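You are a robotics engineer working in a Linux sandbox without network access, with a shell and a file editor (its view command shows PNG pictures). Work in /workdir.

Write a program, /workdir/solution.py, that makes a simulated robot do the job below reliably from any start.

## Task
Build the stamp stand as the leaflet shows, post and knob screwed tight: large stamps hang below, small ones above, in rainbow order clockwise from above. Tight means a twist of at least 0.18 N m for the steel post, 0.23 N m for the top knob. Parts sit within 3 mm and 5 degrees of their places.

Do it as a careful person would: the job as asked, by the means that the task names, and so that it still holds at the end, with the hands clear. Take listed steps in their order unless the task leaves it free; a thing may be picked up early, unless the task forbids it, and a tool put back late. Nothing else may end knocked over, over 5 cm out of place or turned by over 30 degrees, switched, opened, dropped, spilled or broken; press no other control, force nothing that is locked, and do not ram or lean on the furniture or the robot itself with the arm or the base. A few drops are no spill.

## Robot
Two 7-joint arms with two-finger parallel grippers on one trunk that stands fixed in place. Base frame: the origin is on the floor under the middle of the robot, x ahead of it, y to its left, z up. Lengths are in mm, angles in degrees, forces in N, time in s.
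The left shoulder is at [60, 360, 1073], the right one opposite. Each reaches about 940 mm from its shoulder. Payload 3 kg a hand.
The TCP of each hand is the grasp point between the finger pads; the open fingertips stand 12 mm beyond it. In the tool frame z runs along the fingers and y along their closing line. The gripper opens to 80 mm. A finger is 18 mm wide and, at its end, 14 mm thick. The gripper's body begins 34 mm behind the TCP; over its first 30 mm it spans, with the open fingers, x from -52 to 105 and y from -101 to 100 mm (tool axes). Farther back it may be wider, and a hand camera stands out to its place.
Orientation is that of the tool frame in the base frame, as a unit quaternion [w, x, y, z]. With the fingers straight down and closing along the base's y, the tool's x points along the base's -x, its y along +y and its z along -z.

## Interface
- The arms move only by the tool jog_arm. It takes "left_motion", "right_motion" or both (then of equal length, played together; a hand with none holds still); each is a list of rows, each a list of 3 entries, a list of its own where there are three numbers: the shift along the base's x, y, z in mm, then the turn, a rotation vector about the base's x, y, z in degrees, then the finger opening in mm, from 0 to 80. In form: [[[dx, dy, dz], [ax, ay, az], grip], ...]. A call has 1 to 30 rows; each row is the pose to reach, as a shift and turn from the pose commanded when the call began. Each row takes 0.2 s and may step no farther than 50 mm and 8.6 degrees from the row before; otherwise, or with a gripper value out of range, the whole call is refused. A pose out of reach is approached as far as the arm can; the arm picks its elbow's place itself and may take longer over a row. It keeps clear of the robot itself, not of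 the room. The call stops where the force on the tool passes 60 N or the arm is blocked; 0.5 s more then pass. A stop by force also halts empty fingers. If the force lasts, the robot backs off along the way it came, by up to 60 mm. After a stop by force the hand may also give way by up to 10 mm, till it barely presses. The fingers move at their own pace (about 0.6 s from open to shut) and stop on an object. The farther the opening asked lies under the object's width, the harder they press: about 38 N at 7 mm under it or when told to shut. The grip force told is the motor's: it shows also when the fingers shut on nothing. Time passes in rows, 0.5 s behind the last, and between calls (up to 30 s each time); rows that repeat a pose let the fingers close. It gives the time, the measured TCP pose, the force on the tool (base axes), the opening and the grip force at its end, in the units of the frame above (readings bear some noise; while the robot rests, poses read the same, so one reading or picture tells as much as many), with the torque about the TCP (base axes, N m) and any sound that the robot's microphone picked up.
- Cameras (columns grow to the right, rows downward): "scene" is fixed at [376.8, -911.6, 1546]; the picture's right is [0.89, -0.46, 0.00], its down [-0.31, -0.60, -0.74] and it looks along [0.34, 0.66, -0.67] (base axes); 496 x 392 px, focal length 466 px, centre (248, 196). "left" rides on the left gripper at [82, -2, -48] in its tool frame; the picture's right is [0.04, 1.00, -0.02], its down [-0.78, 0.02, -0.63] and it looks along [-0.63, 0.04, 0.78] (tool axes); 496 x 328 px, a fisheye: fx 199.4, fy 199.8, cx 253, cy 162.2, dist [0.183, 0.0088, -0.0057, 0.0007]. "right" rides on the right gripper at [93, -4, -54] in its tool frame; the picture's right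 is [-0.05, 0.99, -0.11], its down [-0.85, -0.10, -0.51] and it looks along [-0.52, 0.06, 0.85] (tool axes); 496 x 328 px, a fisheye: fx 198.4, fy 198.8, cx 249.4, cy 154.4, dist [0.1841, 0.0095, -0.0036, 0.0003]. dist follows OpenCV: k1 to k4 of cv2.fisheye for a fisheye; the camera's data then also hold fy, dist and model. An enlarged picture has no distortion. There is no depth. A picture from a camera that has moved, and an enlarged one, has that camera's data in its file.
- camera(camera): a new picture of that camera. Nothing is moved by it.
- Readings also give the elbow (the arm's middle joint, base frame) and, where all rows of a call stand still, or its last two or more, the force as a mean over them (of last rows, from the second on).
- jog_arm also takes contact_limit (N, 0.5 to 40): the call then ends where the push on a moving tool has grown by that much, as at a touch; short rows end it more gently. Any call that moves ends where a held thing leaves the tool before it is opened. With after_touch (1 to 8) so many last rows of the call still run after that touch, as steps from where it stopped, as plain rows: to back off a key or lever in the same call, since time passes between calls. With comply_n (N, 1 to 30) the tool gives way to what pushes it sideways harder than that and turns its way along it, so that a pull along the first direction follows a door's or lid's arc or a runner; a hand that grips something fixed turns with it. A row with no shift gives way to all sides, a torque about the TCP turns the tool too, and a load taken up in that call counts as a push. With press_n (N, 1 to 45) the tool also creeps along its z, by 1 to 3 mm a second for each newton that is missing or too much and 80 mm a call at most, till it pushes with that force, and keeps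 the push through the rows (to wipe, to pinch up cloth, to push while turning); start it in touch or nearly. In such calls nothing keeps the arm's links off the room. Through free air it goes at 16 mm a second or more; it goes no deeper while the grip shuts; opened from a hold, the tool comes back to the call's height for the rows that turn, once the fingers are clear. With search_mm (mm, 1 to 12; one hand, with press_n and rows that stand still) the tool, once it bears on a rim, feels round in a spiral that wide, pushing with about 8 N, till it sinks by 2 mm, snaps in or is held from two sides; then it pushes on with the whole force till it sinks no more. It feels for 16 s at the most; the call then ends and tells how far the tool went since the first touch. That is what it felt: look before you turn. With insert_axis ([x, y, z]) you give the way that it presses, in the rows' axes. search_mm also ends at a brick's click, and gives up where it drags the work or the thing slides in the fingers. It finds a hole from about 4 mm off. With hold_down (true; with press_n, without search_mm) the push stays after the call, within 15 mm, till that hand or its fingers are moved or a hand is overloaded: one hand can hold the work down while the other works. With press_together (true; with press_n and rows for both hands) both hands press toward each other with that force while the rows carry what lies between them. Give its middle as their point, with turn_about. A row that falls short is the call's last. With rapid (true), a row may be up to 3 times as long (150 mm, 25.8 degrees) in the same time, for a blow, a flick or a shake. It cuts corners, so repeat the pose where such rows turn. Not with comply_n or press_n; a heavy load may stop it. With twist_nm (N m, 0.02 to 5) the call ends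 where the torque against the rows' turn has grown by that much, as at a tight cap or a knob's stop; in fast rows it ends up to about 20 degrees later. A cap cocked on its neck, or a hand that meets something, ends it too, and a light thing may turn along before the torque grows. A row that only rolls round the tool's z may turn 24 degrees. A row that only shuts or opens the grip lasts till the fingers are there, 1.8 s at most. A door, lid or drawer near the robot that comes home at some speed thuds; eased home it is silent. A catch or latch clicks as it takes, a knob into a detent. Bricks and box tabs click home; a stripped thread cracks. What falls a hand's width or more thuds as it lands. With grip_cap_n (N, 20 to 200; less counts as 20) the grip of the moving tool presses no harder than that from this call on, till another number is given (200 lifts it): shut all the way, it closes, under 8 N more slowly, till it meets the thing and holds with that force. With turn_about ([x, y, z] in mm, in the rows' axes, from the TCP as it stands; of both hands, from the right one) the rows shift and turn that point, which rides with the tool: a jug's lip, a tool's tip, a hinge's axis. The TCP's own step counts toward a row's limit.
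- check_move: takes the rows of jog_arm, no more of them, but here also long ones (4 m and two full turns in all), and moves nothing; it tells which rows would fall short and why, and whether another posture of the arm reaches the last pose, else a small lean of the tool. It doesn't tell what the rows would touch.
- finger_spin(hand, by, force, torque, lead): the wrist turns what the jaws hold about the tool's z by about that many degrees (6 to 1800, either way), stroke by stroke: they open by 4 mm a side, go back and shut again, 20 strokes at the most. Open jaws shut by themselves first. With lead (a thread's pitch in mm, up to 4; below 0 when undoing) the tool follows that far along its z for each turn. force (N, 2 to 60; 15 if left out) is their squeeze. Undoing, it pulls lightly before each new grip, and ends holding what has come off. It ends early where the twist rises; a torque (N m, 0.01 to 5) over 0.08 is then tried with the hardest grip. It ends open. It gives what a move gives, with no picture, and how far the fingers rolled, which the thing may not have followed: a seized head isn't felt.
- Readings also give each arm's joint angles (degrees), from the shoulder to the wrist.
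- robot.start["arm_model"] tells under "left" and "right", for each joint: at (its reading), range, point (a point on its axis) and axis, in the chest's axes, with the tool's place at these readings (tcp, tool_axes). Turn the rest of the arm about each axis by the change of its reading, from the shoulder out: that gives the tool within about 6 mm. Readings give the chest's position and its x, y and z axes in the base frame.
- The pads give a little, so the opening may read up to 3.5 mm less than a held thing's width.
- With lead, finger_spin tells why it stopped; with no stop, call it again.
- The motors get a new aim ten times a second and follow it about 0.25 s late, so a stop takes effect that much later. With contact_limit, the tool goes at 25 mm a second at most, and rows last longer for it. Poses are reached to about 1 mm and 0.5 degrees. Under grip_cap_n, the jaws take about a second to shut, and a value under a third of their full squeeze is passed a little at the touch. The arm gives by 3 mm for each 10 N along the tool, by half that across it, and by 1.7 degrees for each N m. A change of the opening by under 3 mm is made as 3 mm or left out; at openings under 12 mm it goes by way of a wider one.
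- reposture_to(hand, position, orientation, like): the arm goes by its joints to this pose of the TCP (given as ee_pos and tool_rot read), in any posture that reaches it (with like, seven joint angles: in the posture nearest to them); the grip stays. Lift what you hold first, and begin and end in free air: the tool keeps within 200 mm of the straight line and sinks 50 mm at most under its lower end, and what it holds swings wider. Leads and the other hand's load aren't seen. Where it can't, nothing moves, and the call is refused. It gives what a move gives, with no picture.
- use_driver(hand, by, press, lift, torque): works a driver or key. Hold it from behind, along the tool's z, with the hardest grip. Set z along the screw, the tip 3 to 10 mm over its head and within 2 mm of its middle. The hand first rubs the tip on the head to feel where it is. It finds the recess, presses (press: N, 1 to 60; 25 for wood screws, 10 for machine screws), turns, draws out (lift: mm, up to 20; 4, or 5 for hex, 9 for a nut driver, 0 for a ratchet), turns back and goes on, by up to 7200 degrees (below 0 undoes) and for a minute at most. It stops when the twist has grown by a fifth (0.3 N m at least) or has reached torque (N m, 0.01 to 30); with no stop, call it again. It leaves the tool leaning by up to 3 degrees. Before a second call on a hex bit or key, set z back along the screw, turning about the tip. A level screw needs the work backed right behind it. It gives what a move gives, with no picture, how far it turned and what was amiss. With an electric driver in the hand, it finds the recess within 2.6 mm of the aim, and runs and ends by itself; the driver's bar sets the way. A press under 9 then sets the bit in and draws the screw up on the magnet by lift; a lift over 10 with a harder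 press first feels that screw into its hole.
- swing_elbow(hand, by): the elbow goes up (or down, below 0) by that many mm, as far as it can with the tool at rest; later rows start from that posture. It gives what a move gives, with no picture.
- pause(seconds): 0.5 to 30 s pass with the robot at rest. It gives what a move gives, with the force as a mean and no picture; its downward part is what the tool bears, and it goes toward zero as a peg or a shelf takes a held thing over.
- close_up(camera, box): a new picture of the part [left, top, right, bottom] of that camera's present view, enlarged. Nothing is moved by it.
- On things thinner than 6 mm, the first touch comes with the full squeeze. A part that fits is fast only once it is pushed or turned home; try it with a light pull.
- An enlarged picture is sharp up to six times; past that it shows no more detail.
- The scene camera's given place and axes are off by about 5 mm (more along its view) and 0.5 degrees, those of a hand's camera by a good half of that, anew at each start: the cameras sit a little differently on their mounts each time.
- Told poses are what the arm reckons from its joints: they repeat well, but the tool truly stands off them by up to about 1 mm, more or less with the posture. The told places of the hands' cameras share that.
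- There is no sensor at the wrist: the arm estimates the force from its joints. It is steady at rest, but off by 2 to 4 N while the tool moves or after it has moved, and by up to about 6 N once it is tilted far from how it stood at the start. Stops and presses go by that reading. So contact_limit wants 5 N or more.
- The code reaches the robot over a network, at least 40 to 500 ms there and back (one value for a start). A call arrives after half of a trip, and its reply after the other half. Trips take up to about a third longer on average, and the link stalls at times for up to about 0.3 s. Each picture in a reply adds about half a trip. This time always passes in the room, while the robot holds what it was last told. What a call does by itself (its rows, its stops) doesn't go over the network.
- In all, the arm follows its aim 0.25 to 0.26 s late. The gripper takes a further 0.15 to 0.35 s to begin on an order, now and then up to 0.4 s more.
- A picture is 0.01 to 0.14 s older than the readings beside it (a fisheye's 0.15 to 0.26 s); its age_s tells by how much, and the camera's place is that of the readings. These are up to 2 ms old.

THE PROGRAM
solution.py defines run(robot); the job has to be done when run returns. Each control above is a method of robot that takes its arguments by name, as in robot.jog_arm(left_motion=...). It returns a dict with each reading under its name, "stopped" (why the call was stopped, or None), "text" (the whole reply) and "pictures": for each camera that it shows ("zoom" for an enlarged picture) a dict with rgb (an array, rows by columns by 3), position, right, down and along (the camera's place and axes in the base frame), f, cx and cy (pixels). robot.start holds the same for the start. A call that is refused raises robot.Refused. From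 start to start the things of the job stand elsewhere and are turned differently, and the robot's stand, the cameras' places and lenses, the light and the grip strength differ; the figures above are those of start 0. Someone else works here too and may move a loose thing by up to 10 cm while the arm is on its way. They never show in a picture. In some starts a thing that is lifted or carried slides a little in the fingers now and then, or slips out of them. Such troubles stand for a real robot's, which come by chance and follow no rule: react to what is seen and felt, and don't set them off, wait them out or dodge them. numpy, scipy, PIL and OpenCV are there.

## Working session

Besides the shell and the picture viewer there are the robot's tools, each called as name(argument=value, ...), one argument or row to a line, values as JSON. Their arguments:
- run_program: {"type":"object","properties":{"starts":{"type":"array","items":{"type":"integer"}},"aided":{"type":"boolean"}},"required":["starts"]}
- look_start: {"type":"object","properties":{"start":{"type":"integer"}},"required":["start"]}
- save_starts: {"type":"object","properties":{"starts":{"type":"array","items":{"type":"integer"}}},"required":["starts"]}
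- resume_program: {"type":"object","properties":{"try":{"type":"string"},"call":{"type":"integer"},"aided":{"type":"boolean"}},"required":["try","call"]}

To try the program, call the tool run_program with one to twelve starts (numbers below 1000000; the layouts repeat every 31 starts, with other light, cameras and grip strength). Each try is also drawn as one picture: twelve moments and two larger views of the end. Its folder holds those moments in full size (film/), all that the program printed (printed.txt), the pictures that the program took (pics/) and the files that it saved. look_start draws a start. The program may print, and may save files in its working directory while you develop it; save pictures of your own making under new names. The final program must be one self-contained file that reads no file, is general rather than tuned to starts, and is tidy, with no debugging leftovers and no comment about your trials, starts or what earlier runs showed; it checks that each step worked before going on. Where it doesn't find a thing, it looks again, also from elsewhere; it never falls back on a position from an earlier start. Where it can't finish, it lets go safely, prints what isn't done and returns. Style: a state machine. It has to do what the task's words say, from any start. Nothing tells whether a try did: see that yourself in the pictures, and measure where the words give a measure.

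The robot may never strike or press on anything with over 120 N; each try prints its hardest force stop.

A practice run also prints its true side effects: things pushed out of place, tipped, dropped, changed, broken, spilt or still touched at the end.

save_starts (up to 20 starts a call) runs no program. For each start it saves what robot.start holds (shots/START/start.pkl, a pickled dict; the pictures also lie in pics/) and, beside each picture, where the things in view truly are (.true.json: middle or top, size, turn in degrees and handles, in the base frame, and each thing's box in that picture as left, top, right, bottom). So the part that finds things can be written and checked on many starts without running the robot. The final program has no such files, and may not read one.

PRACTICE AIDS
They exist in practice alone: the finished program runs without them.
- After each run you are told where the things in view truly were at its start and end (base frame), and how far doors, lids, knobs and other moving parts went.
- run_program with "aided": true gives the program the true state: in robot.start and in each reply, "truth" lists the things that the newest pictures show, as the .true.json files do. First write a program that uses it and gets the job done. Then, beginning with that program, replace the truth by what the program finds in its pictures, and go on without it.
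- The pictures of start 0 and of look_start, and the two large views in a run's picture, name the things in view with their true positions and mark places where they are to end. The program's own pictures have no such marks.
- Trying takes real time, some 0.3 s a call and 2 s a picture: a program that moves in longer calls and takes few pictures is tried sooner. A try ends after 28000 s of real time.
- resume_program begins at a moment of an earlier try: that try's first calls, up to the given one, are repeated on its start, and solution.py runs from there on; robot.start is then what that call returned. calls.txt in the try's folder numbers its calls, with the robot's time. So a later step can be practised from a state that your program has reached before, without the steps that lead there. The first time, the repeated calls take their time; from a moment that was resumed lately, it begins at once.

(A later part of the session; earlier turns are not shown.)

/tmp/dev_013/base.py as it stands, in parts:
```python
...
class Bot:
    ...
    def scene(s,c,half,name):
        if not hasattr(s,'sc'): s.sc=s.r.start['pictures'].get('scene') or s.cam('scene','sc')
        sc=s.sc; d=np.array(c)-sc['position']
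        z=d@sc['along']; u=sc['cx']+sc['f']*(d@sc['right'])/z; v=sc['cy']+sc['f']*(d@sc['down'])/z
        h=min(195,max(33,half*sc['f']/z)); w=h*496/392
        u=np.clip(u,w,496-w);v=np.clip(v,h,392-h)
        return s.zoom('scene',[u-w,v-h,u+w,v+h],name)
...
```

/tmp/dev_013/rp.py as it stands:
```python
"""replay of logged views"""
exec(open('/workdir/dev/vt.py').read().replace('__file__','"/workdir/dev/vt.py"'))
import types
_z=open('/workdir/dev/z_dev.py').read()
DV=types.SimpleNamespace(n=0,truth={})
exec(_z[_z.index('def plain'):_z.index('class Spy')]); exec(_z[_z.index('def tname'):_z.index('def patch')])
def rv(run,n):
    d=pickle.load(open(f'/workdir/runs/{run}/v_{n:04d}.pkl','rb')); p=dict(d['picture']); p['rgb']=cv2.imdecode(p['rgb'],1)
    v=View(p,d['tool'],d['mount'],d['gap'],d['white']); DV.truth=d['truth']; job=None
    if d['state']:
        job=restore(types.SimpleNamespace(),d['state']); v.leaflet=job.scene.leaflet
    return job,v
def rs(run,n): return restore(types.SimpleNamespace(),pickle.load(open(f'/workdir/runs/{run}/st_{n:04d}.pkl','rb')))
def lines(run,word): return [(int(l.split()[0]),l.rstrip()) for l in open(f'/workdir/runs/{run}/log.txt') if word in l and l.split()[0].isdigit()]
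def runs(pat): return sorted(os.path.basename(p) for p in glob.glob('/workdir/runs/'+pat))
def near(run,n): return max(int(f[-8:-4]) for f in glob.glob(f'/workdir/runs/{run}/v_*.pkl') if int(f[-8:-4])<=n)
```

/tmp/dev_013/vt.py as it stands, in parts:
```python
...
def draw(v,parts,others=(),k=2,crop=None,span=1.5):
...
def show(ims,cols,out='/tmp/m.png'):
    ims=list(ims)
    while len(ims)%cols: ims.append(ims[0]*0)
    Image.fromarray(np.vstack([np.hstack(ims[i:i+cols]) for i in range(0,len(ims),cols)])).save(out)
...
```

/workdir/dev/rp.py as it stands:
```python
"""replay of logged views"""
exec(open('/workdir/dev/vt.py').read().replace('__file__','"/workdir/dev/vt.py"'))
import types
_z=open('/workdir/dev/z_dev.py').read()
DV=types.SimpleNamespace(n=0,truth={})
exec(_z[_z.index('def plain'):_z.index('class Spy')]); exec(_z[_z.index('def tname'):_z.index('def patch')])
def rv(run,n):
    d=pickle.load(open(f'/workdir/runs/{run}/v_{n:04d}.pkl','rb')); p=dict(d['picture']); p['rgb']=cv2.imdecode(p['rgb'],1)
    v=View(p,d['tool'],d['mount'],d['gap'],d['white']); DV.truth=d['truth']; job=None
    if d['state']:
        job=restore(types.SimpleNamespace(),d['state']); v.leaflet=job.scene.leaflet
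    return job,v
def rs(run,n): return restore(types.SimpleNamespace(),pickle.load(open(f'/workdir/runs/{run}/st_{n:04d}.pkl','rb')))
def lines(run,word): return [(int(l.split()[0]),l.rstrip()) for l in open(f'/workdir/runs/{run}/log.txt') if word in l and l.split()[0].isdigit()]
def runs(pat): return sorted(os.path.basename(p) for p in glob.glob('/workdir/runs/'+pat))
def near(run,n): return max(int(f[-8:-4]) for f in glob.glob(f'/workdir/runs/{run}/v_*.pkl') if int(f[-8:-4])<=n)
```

```bash
cd /workdir/dev; cat b_vision.py
```

```text
# ---------------------------------------------------------------- pictures

RING = heading(np.arange(0.0, 360.0, 7.5))
WHITE = 160.0


def box_corners(low, high):
    return np.array(list(itertools.product(*zip(low, high))), float)


def finger_boxes(gap):
    """The fingers as boxes in the tool frame."""
    for side in (-1, 1):
        for half_width, inner, outer, back, front in ((9, 0, 14.5, -8, 12), (10, 8, 21, -17, -8), (10.5, 12, 27, -34, -17)):
            ys = sorted((side * (gap / 2 + inner), side * (gap / 2 + outer)))
            yield (-half_width, ys[0], back), (half_width, ys[1], front)


def camera_pose(picture):
    axes = np.column_stack([picture["right"], picture["down"], picture["along"]])
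    return pose(picture["position"], Rotation.from_matrix(axes).as_matrix())


def sample(image, pixels, nearest=False):
    """The image's values at pixel positions, which may have any shape."""
    flat = (pixels.reshape(-1, 2) - 0.5).astype(np.float32)
    grid = np.pad(flat, ((0, 512 - len(flat) % 512), (0, 0))).reshape(-1, 512, 2)
    values = cv2.remap(image, grid, None, cv2.INTER_NEAREST if nearest else cv2.INTER_LINEAR,
                       borderMode=cv2.BORDER_REPLICATE)
    return values.reshape((-1,) + image.shape[2:])[:len(flat)].reshape(pixels.shape[:-1] + image.shape[2:])


def white_of(picture):
    """The colour that a camera gives to the light surfaces in a picture."""
    pixels = cv2.blur(np.float32(picture["rgb"]), (5, 5))[::4, ::4].reshape(-1, 3)
    low, high = np.percentile(pixels.min(1), [85, 97])
    return np.median(pixels[(pixels.min(1) >= low) & (pixels.min(1) <= high)], 0)


class View:
    """An enlarged picture from a hand camera. `mount` is the camera's pose in the tool frame."""

    def __init__(self, picture, tool, mount, gap, white):
        self.tool, self.mount, self.gap, self.leaflet = tool, mount, gap, None
        self.focal, self.middle = picture["f"], np.array([picture["cx"], picture["cy"]])
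        self.rgb = cv2.GaussianBlur(np.float32(picture["rgb"]), (0, 0), 0.6) * np.float32(WHITE / white)
        self.size = np.array(self.rgb.shape[1::-1])
        hue, saturation, value = cv2.split(cv2.cvtColor(cv2.GaussianBlur(self.rgb, (0, 0), 0.7), cv2.COLOR_RGB2HSV))
        self.hue = wrap(hue - 130.0) + 130.0
        self.saturation = saturation * np.clip(value / 25 - 0.8, 0, 1)
        width = int(np.clip(self.focal / 9, 15, 90)) | 1
        ground = cv2.morphologyEx(cv2.medianBlur(value, 5), cv2.MORPH_CLOSE, np.ones((width, width)))
        grey = self.saturation < 0.3
        self.stuff = {
            "black": np.float32(grey & (value < 92)),
            "wood": np.float32((abs(self.hue - 34) < 18) & (self.saturation > 0.24) & (self.saturation < 0.66)),
            "steel": np.float32(grey * np.clip(5 * abs(1 - value / (ground + 1)) - 0.4, 0, 1) * np.clip(value / 40 - 1, 0.2, 1)),
        }
        self.free = self.unhidden_pixels()

    @property
    def T(self):
        return self.tool @ self.mount

    @property
    def eye(self):
        return self.T[:3, 3]

    def project(self, points, T=None):
        local = apply(inverse(self.T if T is None else T), points)
        return self.middle + self.focal * local[..., :2] / np.maximum(local[..., 2:], 1.0)

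    def rays(self, pixels):
        flat = (pixels - self.middle) / self.focal
        return np.concatenate([flat, np.ones_like(flat[..., :1])], -1) @ self.T[:3, :3].T

    def pixels_per_mm(self, point):
        return self.focal / np.maximum(apply(inverse(self.T), point)[..., 2], 1.0)

    def pins_down(self, point):
        """Whether the view is near or steep enough to tell how far away a thing on the desk is."""
        sight = self.eye - point
        return norm(sight) < max(200.0, 700.0 * unit(sight)[2])

    def shows(self, pixels, border=3):
        inside = ((pixels > border) & (pixels < self.size - border)).all(-1)
        return inside & (sample(self.free, pixels, nearest=True) > 0)

    def sees(self, points, border=3):
        """Whether the points are in the picture and hidden by neither the hand nor the leaflet."""
        seen = self.shows(self.project(points), border)
        if self.leaflet is not None:
            board = inverse(self.leaflet @ pose(rotation=turn(Y * LEAFLET_LEAN)))
            eye, points = apply(board, self.eye), apply(board, points)
            crossing = eye + (points - eye) * -eye[0] / np.maximum(points[..., :1] - eye[0], 1e-6)
            seen &= (points[..., 0] < 0) | (abs(crossing[..., 1]) > LEAFLET_WIDTH / 2 + 3) | (crossing[..., 2] > LEAFLET_LENGTH + 3)
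        return seen

    def tint(self, pixels, hues):
        """How vividly the pixels show a colour from this range of hues."""
        hue = sample(self.hue, pixels, nearest=True)
        return sample(self.saturation, pixels) * ((hue > hues[0]) & (hue < hues[1]))

    def likeness(self, pixels, material, hues):
        """How much the pixels look like the material, from 0 to about 1."""
        return 1.5 * self.tint(pixels, hues) if material == "paint" else sample(self.stuff[material], pixels)

    def fill(self, mask, points, value):
        hull = cv2.convexHull(np.clip(self.project(points), -5000, 5000).astype(np.int32))
        cv2.fillConvexPoly(mask, hull, value)

    def unhidden_pixels(self):
        """The pixels that aren't taken up by the hand itself."""
        mask = np.ones(self.rgb.shape[:2], np.uint8)
        for low, high in (*finger_boxes(self.gap), ((-22, -100, -50), (22, 100, -34))):
            self.fill(mask, apply(self.tool, box_corners(np.subtract(low, 1.2), np.add(high, 1.2))), 0)
        return mask


# ---------------------------------------------------------------- outlines

def ray_entry(eye, rays, radius, low, high):
    """How far along each ray a cylinder round the z axis begins; infinite for a miss."""
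    a = np.maximum((rays[:, :2] ** 2).sum(1), 1e-12)
    b = rays[:, :2] @ eye[:2]
    square = b * b - a * (eye[:2] @ eye[:2] - radius ** 2)
    root = np.sqrt(np.maximum(square, 0))
    ends = (np.array([[low], [high]]) - eye[2]) / np.where(abs(rays[:, 2]) < 1e-9, 1e-9, rays[:, 2])
    entry, leave = np.maximum((-b - root) / a, ends.min(0)), np.minimum((-b + root) / a, ends.max(0))
    return np.where((square > 0) & (entry < leave) & (leave > 0), entry, np.inf)


def piece_outline(part, index, view):
    """Points in space along the outline of one piece, and its outward normals in the picture."""
    profile = SHAPES[part.kind][index][1]
    if "disc" in part.kind and index == 0:
        points, normals = disc_outline(profile[0][0])
        eye = apply(inverse(part.T), view.eye) / part.scale
        averted = ((eye - points) * normals).sum(1) < 0
        points = apply(part.T, (points + np.outer(averted == (eye[2] > 0), Z * PLATE)) * part.scale)
        pixels = view.project(points)
        along = view.project(points + np.cross(normals, Z) @ part.T[:3, :3].T) - pixels
        outward = view.project(points + normals @ part.T[:3, :3].T) - pixels
    else:
        cloud = apply(part.T, np.concatenate([RING * r + Z * h for r, h in profile]) * part.scale)
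        flat = view.project(cloud)
        hull = cv2.convexHull(flat.astype(np.float32), returnPoints=False)[:, 0]
        hull = np.append(hull, hull[0])
        sides = np.diff(flat[hull], axis=0)
        run = np.append(0, np.cumsum(norm(sides)))
        count = int(np.clip(run[-1] / 4, 12, 20 + 1.5 * max(r for r, _ in profile) + profile[-1][1] - profile[0][1]))
        marks = (np.arange(count) + 0.5) * run[-1] / count
        points = np.column_stack([np.interp(marks, run, cloud[hull, k]) for k in range(3)])
        along = sides[np.clip(np.searchsorted(run, marks) - 1, 0, len(sides) - 1)]
        outward = view.project(points) - flat.mean(0)
    normals = unit(along[:, ::-1] * [1, -1])
    return points, normals * np.sign((normals * outward).sum(1))[:, None]


class Outline:
    """The visible outline of a part in one view, as points that ride with the part."""

    def __init__(self, part, view, others=()):
        self.part, self.view = part, view
        pieces = [piece_outline(part, index, view) for index in range(len(SHAPES[part.kind]))]
        points, normals = (np.concatenate(columns) for columns in zip(*pieces))
        owner = np.repeat(np.arange(len(pieces)), [len(p) for p, _ in pieces])
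        material = np.array([m for m, _ in SHAPES[part.kind]])[owner]
        pixels = view.project(points)
        depth = view.focal / view.pixels_per_mm(points)
        rays, eye = view.rays(pixels + normals), view.eye

        def unhidden(other):
            local_eye, local_rays, free = apply(inverse(other.T), eye), rays @ other.T[:3, :3], True
            for index, (stuff, *size) in enumerate(other.cylinders()):
                entry = ray_entry(local_eye, local_rays, *size)
                alike = (material == stuff) & (stuff != "paint" or other.colour == part.colour)
                hidden = (entry < depth) | (np.isfinite(entry) & alike)
                free = free & (~hidden | ((owner == index) & (other is part)))
            return free

        own = unhidden(part)
        keep = own & view.sees(points) & (depth > 20)
        for other in others:
            if str(other) != str(part) and keep.any() and overlap_in_view(part, other, eye):
                keep &= unhidden(other)
        self.share = keep.sum() / max(own.sum(), 1)
        self.local = apply(inverse(part.T), points[keep]) / part.scale
        self.normals, self.material, self.owner = normals[keep], material[keep], owner[keep]
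        self.edges, self.found = pixels[keep], np.zeros(keep.sum(), bool)

    def points(self):
        return apply(self.part.T, self.local * self.part.scale)

    def strength(self, pixels):
        """How much each pixel (last axes: outline point, xy) looks like the edge expected there."""
        view, normals = self.view, self.normals
        sideways = normals[:, ::-1] * [1, -1]
        inner, outer = (sum(sample(view.rgb, pixels + side * normals + k * sideways) for k in (-1.2, 0, 1.2)) / 3
                        for side in (-0.9, 0.9))
        step = norm(outer - inner)
        black, paint = self.material == "black", self.material == "paint"
        step[..., black] = ((outer - inner).sum(-1) / np.sqrt(3) * (inner.mean(-1) < 115))[..., black]
        if paint.any():
            within, beyond = (view.tint(pixels + side * normals, self.part.hues) for side in (-2.5, 2.5))
            step[..., paint] *= ((within > 0.27) & (within > beyond + 0.12))[..., paint]
        return np.maximum(step, 0)

    def find_edges(self, reach):
        """Looks for the picture's edge within `reach` mm of each outline point."""
        if not len(self.local):
            return
        reach = np.clip(reach * self.view.pixels_per_mm(self.part.centre), 2.0, 30.0)
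        offsets = np.arange(-np.ceil(reach) - 0.5, np.ceil(reach) + 0.6, 0.5)
        pixels = self.view.project(self.points())
        strength = self.strength(pixels + offsets[:, None, None] * self.normals)
        before, here, after = strength[:-2], strength[1:-1], strength[2:]
        peaks = (here >= before) & (here > after) & (here > 7)
        rating = peaks * np.sqrt(here) * np.exp(-0.5 * (offsets[1:-1, None] / reach) ** 2)
        best = rating.argmax(0), np.arange(len(pixels))
        bend = np.minimum(before[best] - 2 * here[best] + after[best], -1e-6)
        offset = offsets[1:-1][best[0]] + np.clip(0.25 * (before[best] - after[best]) / bend, -0.25, 0.25)
        self.edges, self.found = pixels + offset[:, None] * self.normals, peaks[best]

    def misses(self, points=None, camera=None):
        """The distances, in pixels, from the outline to the edges that were found."""
        pixels = self.view.project(self.points() if points is None else points, camera)
        return ((pixels - self.edges) * self.normals).sum(1)[self.found]

    def hits(self):
        """For each outline point, whether the picture has its edge right there."""
        hits = self.found.copy()
        hits[self.found] = abs(self.misses()) < max(1.0, 0.6 * self.view.pixels_per_mm(self.part.centre))
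        return hits

    def in_the_dark(self):
        """For each outline point, whether it is black or rubber against a dark ground, where no edge need show."""
        beyond = sample(self.view.rgb, self.view.project(self.points()) + 3 * self.normals)
        return ((self.material == "black") | (self.material == "wood") & (self.local[:, 2] < 2)) & (beyond.mean(-1) < 75)


def borne_out(outlines):
    """The share of the outlines that the pictures confirm."""
    hits, dark = (np.concatenate(column) for column in zip(*((o.hits(), o.in_the_dark()) for o in outlines)))
    return float(hits.sum() / (len(hits) - 0.7 * (dark & ~hits).sum()))


def overlap_in_view(a, b, eye):
    spread = sum(np.degrees(np.arcsin(min(1.0, np.hypot(p.radius, p.height / 2) / norm(p.centre - eye)))) for p in (a, b))
    return angle_between(a.centre - eye, b.centre - eye) < spread


def robust_step(misses, spreads, tolerance, so_far):
    """The change of parameters that best removes the misses; `spreads` weigh against large changes."""
    base = misses(np.zeros(len(spreads)))
    slopes = np.column_stack([(misses(0.01 * e) - base) / 0.01 for e in np.eye(len(spreads))])
    prior, change = np.diag(1 / np.square(spreads)), np.zeros(len(spreads))
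    for width in (3 * tolerance, 2 * tolerance, tolerance, tolerance, tolerance):
        weighted = slopes.T / (1 + ((base + slopes @ change) / width) ** 2) ** 2
        change = -np.linalg.solve(weighted @ slopes + prior, weighted @ base + prior @ so_far)
    return change


def slide(direction):
    return np.r_[direction, 0, 0, 0, 0]


def pivot(axis):
    return np.r_[0, 0, 0, axis, 0]


GROW = np.r_[0, 0, 0, 0, 0, 0, 0.01]
ON_DESK = (slide(X), slide(Y))


def fit(parts, views, freedoms=ON_DESK, others=(), reach=4.0):
    """Moves the parts, as one body and in the given ways, onto their edges in the views.

    Returns the share of the visible outline that the pictures bear out, or 0 if little is visible.
    """
    freedoms, total = np.array(freedoms), np.zeros(len(freedoms))
    for span in [r for r in (reach, reach * 0.7, reach * 0.45, reach * 0.25) if r > 1.2] + [1.2, 0.8]:
        outlines = [Outline(part, view, (*parts, *others)) for part in parts for view in views]
        outlines = [o for o in outlines if len(o.local) > 5]
        if sum(o.share for o in outlines) < 0.2:
            parts[0].score = 0.0
            return 0.0
        for outline in outlines:
            outline.find_edges(span)
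        if not len(freedoms):
            break
        centre, base = parts[0].centre, parts[0].origin

        def moved(points, change):
            step = change @ freedoms
            return (base + (points - base) * (1 + step[6]) - centre) @ turn(step[3:6]).T + centre + step[:3]

        tolerance = max(0.6, 0.3 * span * np.mean([o.view.pixels_per_mm(centre) for o in outlines]))
        change = robust_step(lambda c: np.concatenate([o.misses(moved(o.points(), c)) for o in outlines]),
                             np.full(len(freedoms), 5.0), tolerance, total)
        total += change
        step = change @ freedoms
        for part in parts:
            part.T = pose(moved(part.origin, change), turn(step[3:6]) @ part.T[:3, :3])
            part.scale *= 1 + step[6]
    parts[0].score = borne_out(outlines)
    return parts[0].score


def fit_mount(part, views, others):
    """Fits a camera's place on its hand, together with the part that all the views show."""
    freedoms = np.array([slide(X), slide(Y), slide(Z), pivot(Z) * ("disc" in part.kind), GROW])
    spreads, total = np.r_[[10.0] * 5, [3.0] * 3, [0.3] * 3], np.zeros(11)
    for span in (9.0, 7.0, 5.0, 3.0, 2.0, 1.2, 0.8, 0.8):
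        outlines = [Outline(part, view, others) for view in views]
        for outline in outlines:
            outline.find_edges(span)

        def changed(change):
            step = change[:5] @ freedoms
            return (turned(shifted(part.T, step[:3]), step[3:6]), part.scale * (1 + step[6]),
                    turned(shifted(views[0].mount, change[5:8]), change[8:]))

        def misses(change):
            T, scale, mount = changed(change)
            return np.concatenate([o.misses(apply(T, o.local * scale), o.view.tool @ mount) for o in outlines])

        change = robust_step(misses, spreads, max(0.8, 0.6 * span), total)
        total += change
        part.T, part.scale, mount = changed(change)
        for view in views:
            view.mount = mount
    return borne_out(outlines)
```

```bash
cd /workdir/dev; cat c_find.py; sed -n 25,60p vt.py; cat > /tmp/q.py <<'E'
exec(open('/workdir/dev/rp.py').read())
ims=[]
for run,n in (('024_start45',353),('024_start45',360),('024_start45',404),('024_start35',533),('024_start35',539),('024_start35',547)):
    job,v=rv(run,n); ims.append(draw(v,job.scene.known))
show(ims,3)
E
python3 /tmp/q.py
```

```text
# ---------------------------------------------------------------- finding things

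WORK_AREA = ((240.0, 1060.0), (-900.0, 700.0))
LEAFLET_COLUMNS, LEAFLET_ROWS = (-132.0, 0.0, 132.0), (36.0, 64.0, 118.0, 208.0)
LEAFLET_UPRIGHTS, LEAFLET_RULES = (-196.3, -65.4, 65.4, 196.3), (10.0, 95.7, 181.4, 267.0)
OTHER_SIZE = {"large stamp": "small stamp", "small stamp": "large stamp"}
POOR_FIT, GOOD_FIT, SURE_FIT = 0.38, 0.5, 0.6


def work_grid(step, z):
    x, y = np.meshgrid(*(np.arange(low, high, step) for low, high in WORK_AREA), indexing="ij")
    return np.stack([x, y, np.full_like(x, z)], -1)


def find_desk_height(views):
    """The level at which neighbouring views agree best on what is dark."""
    def discord(z):
        grid, differing, shared = work_grid(6.0, z), 0.0, 1.0
        seen = [(view.shows(pixels), sample(view.stuff["black"], pixels)) for view in views for pixels in [view.project(grid)]]
        for (shown_a, a), (shown_b, b) in zip(seen, seen[1:]):
            differing += abs(a - b)[shown_a & shown_b].sum()
            shared += (shown_a & shown_b).sum()
        return differing / shared

    eye = min(view.T[2, 3] for view in views)
    rough = min(np.arange(eye - 560, eye - 240, 10.0), key=discord)
    return min(rough + np.arange(-8.0, 9.0, 2.0), key=discord)


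def find_leaflet(views, foot):
    """The pose of the leaflet's lower edge (x away from the reader), by its grid of pictures."""
    back, side, yaw = (a.ravel() for a in np.meshgrid(np.arange(60.0, 300, 6), np.arange(-240.0, 241, 10), np.arange(-27.0, 28, 3)))
    away, left = heading(yaw), heading(yaw + 90)
    edge = foot.origin + back[:, None] * away + side[:, None] * left
    slope = away * np.sin(np.radians(LEAFLET_LEAN)) + Z * np.cos(np.radians(LEAFLET_LEAN))
    total, count = np.zeros(len(yaw)), np.full(len(yaw), 6.0)
    for view in views:
        light = cv2.GaussianBlur(view.rgb.min(2), (0, 0), 2.5)
        for column, row in itertools.product(LEAFLET_COLUMNS, LEAFLET_ROWS):
            pixels = view.project(edge + slope * row + left * (column + np.array([0, -52, 52]))[:, None, None])
            ink, *paper = sample(light, pixels)
            shown = view.shows(pixels).all(0)
            total += shown * np.clip(np.minimum(*paper) - ink, -20, 70)
            count += shown
    rating = total / count
    if rating.max() < 20:
        return None
    weights = np.maximum(rating - 0.93 * rating.max(), 0)
    return pose(np.average(edge, 0, weights), turn(Z * np.average(yaw, 0, weights)))


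def refine_leaflet(leaflet, views):
    """The leaflet's pose, scaled to its size, by the thin lines between its pictures."""
    marks = [(0, y, z) for y in LEAFLET_UPRIGHTS for z in np.linspace(LEAFLET_RULES[0], LEAFLET_RULES[-1], 30)]
    marks += [(0, y, z) for z in LEAFLET_RULES for y in np.linspace(LEAFLET_UPRIGHTS[0], LEAFLET_UPRIGHTS[-1], 30)]
    marks = np.array(marks) @ turn(Y * LEAFLET_LEAN).T
    lines = [np.minimum(cv2.morphologyEx(view.rgb.mean(2), cv2.MORPH_BLACKHAT, np.ones((5, 5))), 10) for view in views]
    lines = [cv2.GaussianBlur(image, (0, 0), 1.3) - cv2.GaussianBlur(image, (0, 0), 5.0) for image in lines]

    def changed(change):
        return leaflet @ pose([*change[:2], 0], turn(Z * change[2]) * change[3])

    def blankness(change):
        points = apply(changed(change), marks)
        return -sum(sample(image, pixels)[view.shows(pixels)].sum()
                    for view, image in zip(views, lines) for pixels in [view.project(points)])

    bounds = [(-30, 30), (-25, 25), (-6, 6), (0.9, 1.1)]
    return changed(optimize.differential_evolution(blankness, bounds, popsize=25, seed=0, polish=False).x)


def find_block(post, views):
    """The pose of the wooden block that the post comes on, scaled to its size."""
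    def wood_seen(T):
        points = apply(T, BLOCK_TOP)
        return sum(view.tint(view.project(points), WARM)[view.sees(points)].sum() for view in views)

    return max((pose(post.origin, turn(Z * yaw) * post.scale) for yaw in range(0, 360, 3)), key=wood_seen)


def resting_poses(part, fallen):
    """The ways in which the part can rest on a level z = 0, with its key piece over the origin."""
    if not fallen:
        tilts = [np.eye(3)]
    elif part.kind in PLATES:
        tilts = []
    else:
        (_, foot_radius, _, foot_top), *_ = cylinders = part.cylinders()
        _, key_radius, key_low, key_top = cylinders[KEY_PIECE[part.kind]]
        slant = np.degrees(np.arctan2(foot_radius - key_radius, key_top - foot_top)) if part.colour else 0.0
        tilts = [turn(Z * yaw) @ turn(Y * (90 + slant)) for yaw in range(0, 360, 12)]
        tilts += [turn(Y * 180)] * (part.kind == "knob")
    _, _, low, high = part.cylinders()[KEY_PIECE[part.kind]]
    poses = []
    for R in tilts:
        key = R[:, 2] * (low + high) / 2
        poses.append(pose([-key[0], -key[1], -part.at(pose(rotation=R)).lowest], R))
    return poses


def likeness_at(part, shifts, views):
    """For each shift of the part, how well the views show its materials there and not around it."""
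    total, count = np.zeros(len(shifts)), np.full(len(shifts), 0.3)
    spokes = heading(np.arange(0.0, 360.0, 17.2 if part.kind in PLATES else 36.0))[:, None]
    rings = ((0.85 if part.kind in PLATES else 0.62, 0), (1.08, 5))
    pieces = [piece for piece in part.cylinders() if piece[1] > 0.3 * part.radius and piece[0] != "light"]
    for view in views:
        rating, shown = 0.0, view.sees(part.centre + shifts, 8)
        for material, radius, low, high in pieces:
            middle = part.origin + part.axis * (low + high) / 2 + shifts[shown]
            ray = unit(middle - view.eye)
            side = unit(np.cross(ray, part.axis))
            cosine = abs(ray @ part.axis)[:, None]
            length = (high - low) / 2 * np.sqrt(1 - np.minimum(cosine, 1) ** 2) + radius * cosine
            inside, outside = (
                view.likeness(view.project(middle + spokes[..., :1] * side * (radius * share + more)
                                           + spokes[..., 1:2] * np.cross(ray, side) * (length * share + more)),
                              material, part.hues).mean(0) for share, more in rings)
            rating = rating + (inside - outside) / len(pieces)
        total[shown] += rating
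        count += shown
    return total / count


def rivals(part, others):
    """The other parts that could be mistaken for this one."""
    return [other for other in others if other is not part and (other.colour or not part.colour)]


def candidates(part, views, level, fallen=False, others=(), most=7):
    """Likely poses of a part that rests on the given level, the likeliest first."""
    material, radius, low, high = part.cylinders()[KEY_PIECE[part.kind]]
    rated, shifts = [], {}
    for T in resting_poses(part, fallen):
        height = round(T[2, 3] + T[2, 2] * (low + high) / 2)
        if height not in shifts:
            grid = work_grid(3.0 + radius / 20, level).reshape(-1, 3)
            keys = grid + Z * height
            votes = sum(view.sees(keys) * (view.likeness(view.project(keys), material, part.hues) - 0.25) for view in views)
            grid = grid[votes > 0]
            for other in rivals(part, others):
                grid = grid[other.distance(grid + Z * height) > 0.5 * min(radius, 12.0)]
            shifts[height] = grid
        if len(shifts[height]):
            rating = likeness_at(part.at(T), shifts[height], views)
            rated += [(rating[k], shifts[height][k], T) for k in np.argsort(-rating)[:600] if rating[k] > 0.12]
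    best = []
    for rating, shift, T in sorted(rated, key=lambda entry: -entry[0]):
        if len(best) < most and all(norm(shift - other) > 1.2 * radius for other, _ in best):
            best.append((shift, shifted(T, shift)))
    return [part.at(T) for _, T in best]


def turn_to_slots(disc, views):
    """Turns a disc to where its slots show in the views."""
    angles = np.arange(-30.0, 30.0, 1.5)
    spokes = heading(angles[:, None, None] + np.arange(0, 360, 60)[:, None]) * (disc.radius - np.array([[5], [11], [17]]))
    points = apply(disc.T, spokes + Z * PLATE / 2)
    light = sum((view.shows(pixels) * (1 - sample(view.stuff["black"], pixels))).sum((1, 2))
                for view in views for pixels in [view.project(points)])
    disc.T = turned(disc.T, disc.axis * angles[ndimage.gaussian_filter1d(light, 2, mode="wrap").argmax()])


def desk_freedoms(part):
    return ON_DESK if part.upright and "disc" not in part.kind else (*ON_DESK, pivot(Z))


def fit_loose(part, views, others, reach):
    """Fits a part that rests on the desk. A disc that doesn't fit lying flat may lean on something."""
    fit([part], views, desk_freedoms(part), others, reach)
    if "disc" in part.kind and part.score < 0.85 and all(view.pins_down(part.centre) for view in views):
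        leaning = part.at(part.T)
        for span in (14.0, 8.0, 4.0):
            turn_to_slots(leaning, views)
            fit([leaning], views, [way(axis) for way in (slide, pivot) for axis in (X, Y, Z)], others, span)
        if leaning.score > max(part.score + 0.1, 0.75) and angle_between(leaning.axis, part.axis) > 2.5:
            part.T, part.score = leaning.T, leaning.score
    return part.score


def single_scores(part, views, others):
    """How well the part fits each view by itself."""
    return np.array([fit([part.at(part.T)], [view], desk_freedoms(part), others) if Outline(part, view, others).share > 0.3 else 0.0
                     for view in views])


def witnesses(part, views, others):
    """Fits a part that has been guessed at, and returns the views that bear it out."""
    if fit_loose(part, views, others, 6.0) < POOR_FIT:
        return []
    spine = np.array([part.origin + part.axis * (low + high) / 2 for _, _, low, high in part.cylinders()])
    if any(other.distance(spine).min() < 2 for other in rivals(part, others)):
        return []
    scores = single_scores(part, views, others)
    if part.kind in OTHER_SIZE and scores.max() >= SURE_FIT:
        twin = part.at(part.T)
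        twin.kind = OTHER_SIZE[part.kind]
        if single_scores(twin, views, others)[scores > 0].sum() > scores.sum() + 0.02:
            return []
    return [view for view, score in zip(views, scores) if score >= SURE_FIT]


def find(part, views, desk, others, fallen=False):
    """Looks for the part all over the desk. Returns its likeness at the best place, if there is one."""
    levels = [desk + BLOCK_HEIGHT * part.scale] * (part.kind == "post" and not fallen) + [desk]
    best, to_beat = None, 0.0
    for guess in (guess for level in levels for guess in candidates(part, views, level, fallen, others)):
        seen_in = witnesses(guess, views, others)
        rating = guess.score + 0.3 * (len(seen_in) >= min(2, len(views)))
        if seen_in and rating > to_beat:
            best, to_beat = guess, rating
            best.only_seen_from = seen_in[0].eye if len(seen_in) == 1 else None
        if to_beat > 1.15 and part.kind != "post":
            break
    return best


def rough_fit(part, view):
    """The part fitted to one view with its size left free, which needs no calibrated camera."""
    trial = part.at(part.T)
    for reach in (18.0, 10.0, 4.0):
        if "disc" in part.kind:
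            turn_to_slots(trial, [view])
        fit([trial], [view], (*desk_freedoms(trial), GROW), reach=reach)
    return trial


def first_sight(kind, scale, views, desk, others):
    """Finds the foot or a disc before the cameras are calibrated."""
    sightings = []
    for guess in candidates(Part(kind, pose(), scale), views, desk, others=others, most=5):
        trials = [rough_fit(guess, view) for view in views if Outline(guess, view).share > 0.6]
        trials = sorted((trial for trial in trials if abs(trial.scale / scale - 1) < 0.13), key=lambda trial: -trial.score)
        if trials and trials[0].score > GOOD_FIT:
            sightings.append((np.mean([trial.score for trial in trials[:2]]), trials[0]))
    return max(sightings, key=lambda entry: entry[0])[1] if sightings else None


def hue_of(stamp, views, others):
    pixels = [(view, view.project(stamp.point(61.0) + RING * 5)) for view in views if Outline(stamp, view, others).share > 0.2]
    hues = [hue for view, at in pixels for hue in sample(view.hue, at, nearest=True)[view.tint(at, stamp.hues) > 0.3]]
    return np.median(hues) if hues else stamp.hue


def tell_colours_apart(stamps):
    """Gives the stamps of each size their colours in the order of their hues."""
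    for kind in OTHER_SIZE:
        tier = sorted((stamp for stamp in stamps if stamp.kind == kind), key=lambda stamp: RAINBOW.index(stamp.colour))
        seen = sorted(((stamp.hue, stamp.T) for stamp in tier), key=lambda entry: entry[0])
        for stamp, (hue, T) in zip(tier, seen):
            stamp.hue, stamp.T = hue, T


def measure_hold(part, hold, view, others):
    """The pose of a held part in the tool frame, which may have slid or swung since it was gripped."""
    closing = view.tool[:3, 1]
    across = unit(np.cross(closing, Z))
    spin = [pivot((view.tool @ hold)[:3, 2])] * ("disc" in part.kind)
    best, to_beat = hold, GOOD_FIT
    guesses = [(0, 0, 0.04, 2.5, 0.06)] + [(drop, swung, 0.08, 4.0, 0.03) for drop in (0, 6, 12, 18, 24) for swung in (0, 15, -15)]
    for drop, swung, play, reach, lead in guesses:
        trial = part.at(shifted(turned(view.tool @ hold, closing * swung, view.tool[:3, 3]), -drop * Z))
        if spin:
            turn_to_slots(trial, [view])
        if fit([trial], [view], [slide(Z), slide(closing), play * slide(across), pivot(closing), *spin], others, reach) > to_beat:
            best, to_beat = inverse(view.tool) @ trial.T, trial.score + lead
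        if trial.score > 0.85:
            break
    return best
        vs=[v for v in V.values() if v.cam==h]
        M=pose(np.mean([v.mount[:3,3] for v in vs],0),Rotation.from_matrix([v.mount[:3,:3] for v in vs]).mean().as_matrix())
        for v in vs: v.tool=camera_pose(v.raw)@inverse(M); v.mount=M; v.told=M
    return (V,*truth_parts(P['s0']['truth']))
def draw(v,parts,others=(),k=2,crop=None,span=1.5):
    im=cv2.resize(np.clip(v.rgb*1.4,0,255).astype('uint8'),None,fx=k,fy=k,interpolation=cv2.INTER_CUBIC)
    for p in parts:
        o=Outline(p,v,[*parts,*others])
        if not len(o.local): continue
        o.find_edges(span)
        for u,hit in zip(v.project(o.points()),o.hits()):
            cv2.circle(im,tuple(int(x) for x in (u*k-0.5)*16),16,(0,255,0) if hit else (255,0,255),-1,cv2.LINE_AA,4)
    if crop:
        c=v.project(parts[0].centre)*k; im=cv2.getRectSubPix(im,(crop,crop),tuple(map(float,np.round(c))))
    return im[::-1,::-1]
def show(ims,cols,out='/tmp/m.png'):
    ims=list(ims)
    while len(ims)%cols: ims.append(ims[0]*0)
    Image.fromarray(np.vstack([np.hstack(ims[i:i+cols]) for i in range(0,len(ims),cols)])).save(out)
def calib(V,P,verbose=False,yawoff=30):
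    out={}
    for h in HANDS:
        n={'stamp stand foot':'foot','large slotted disc':'large disc','small slotted disc':'small disc'}[V[f'cal_{h}0'].raw['target']]
        far={'foot':'far_f_'+h,'large disc':'far_ld','small disc':'far_sd'}[n]
        vs=[V[f'cal_{h}{i}'] for i in range(4)]+[V[far]]
        p=P[n].at(turned(P[n].T,Z*yawoff))
        sc=fit_mount(p,vs,[q for q in P.values() if q is not P[n]])
        for v in V.values():
            if v.cam==h: v.mount=vs[0].mount; v.free=v.unhidden_pixels()
        if verbose:
            res=[]
            for v in vs:
                q=p.at(p.T); fit([q],[v],(slide(X),slide(Y),slide(Z)),reach=2); res.append(norm(q.origin-p.origin))
            print(h,n,'score %.2f'%sc,'err',p.origin-P[n].origin,'s %.4f'%(p.scale/P[n].scale),'mount',vs[0].mount[:3,3]-vs[0].told[:3,3],turn_vector(vs[0].mount[:3,:3]@vs[0].told[:3,:3].T),'res',np.array(res))
        out[h]=(p,vs)
    return out
```

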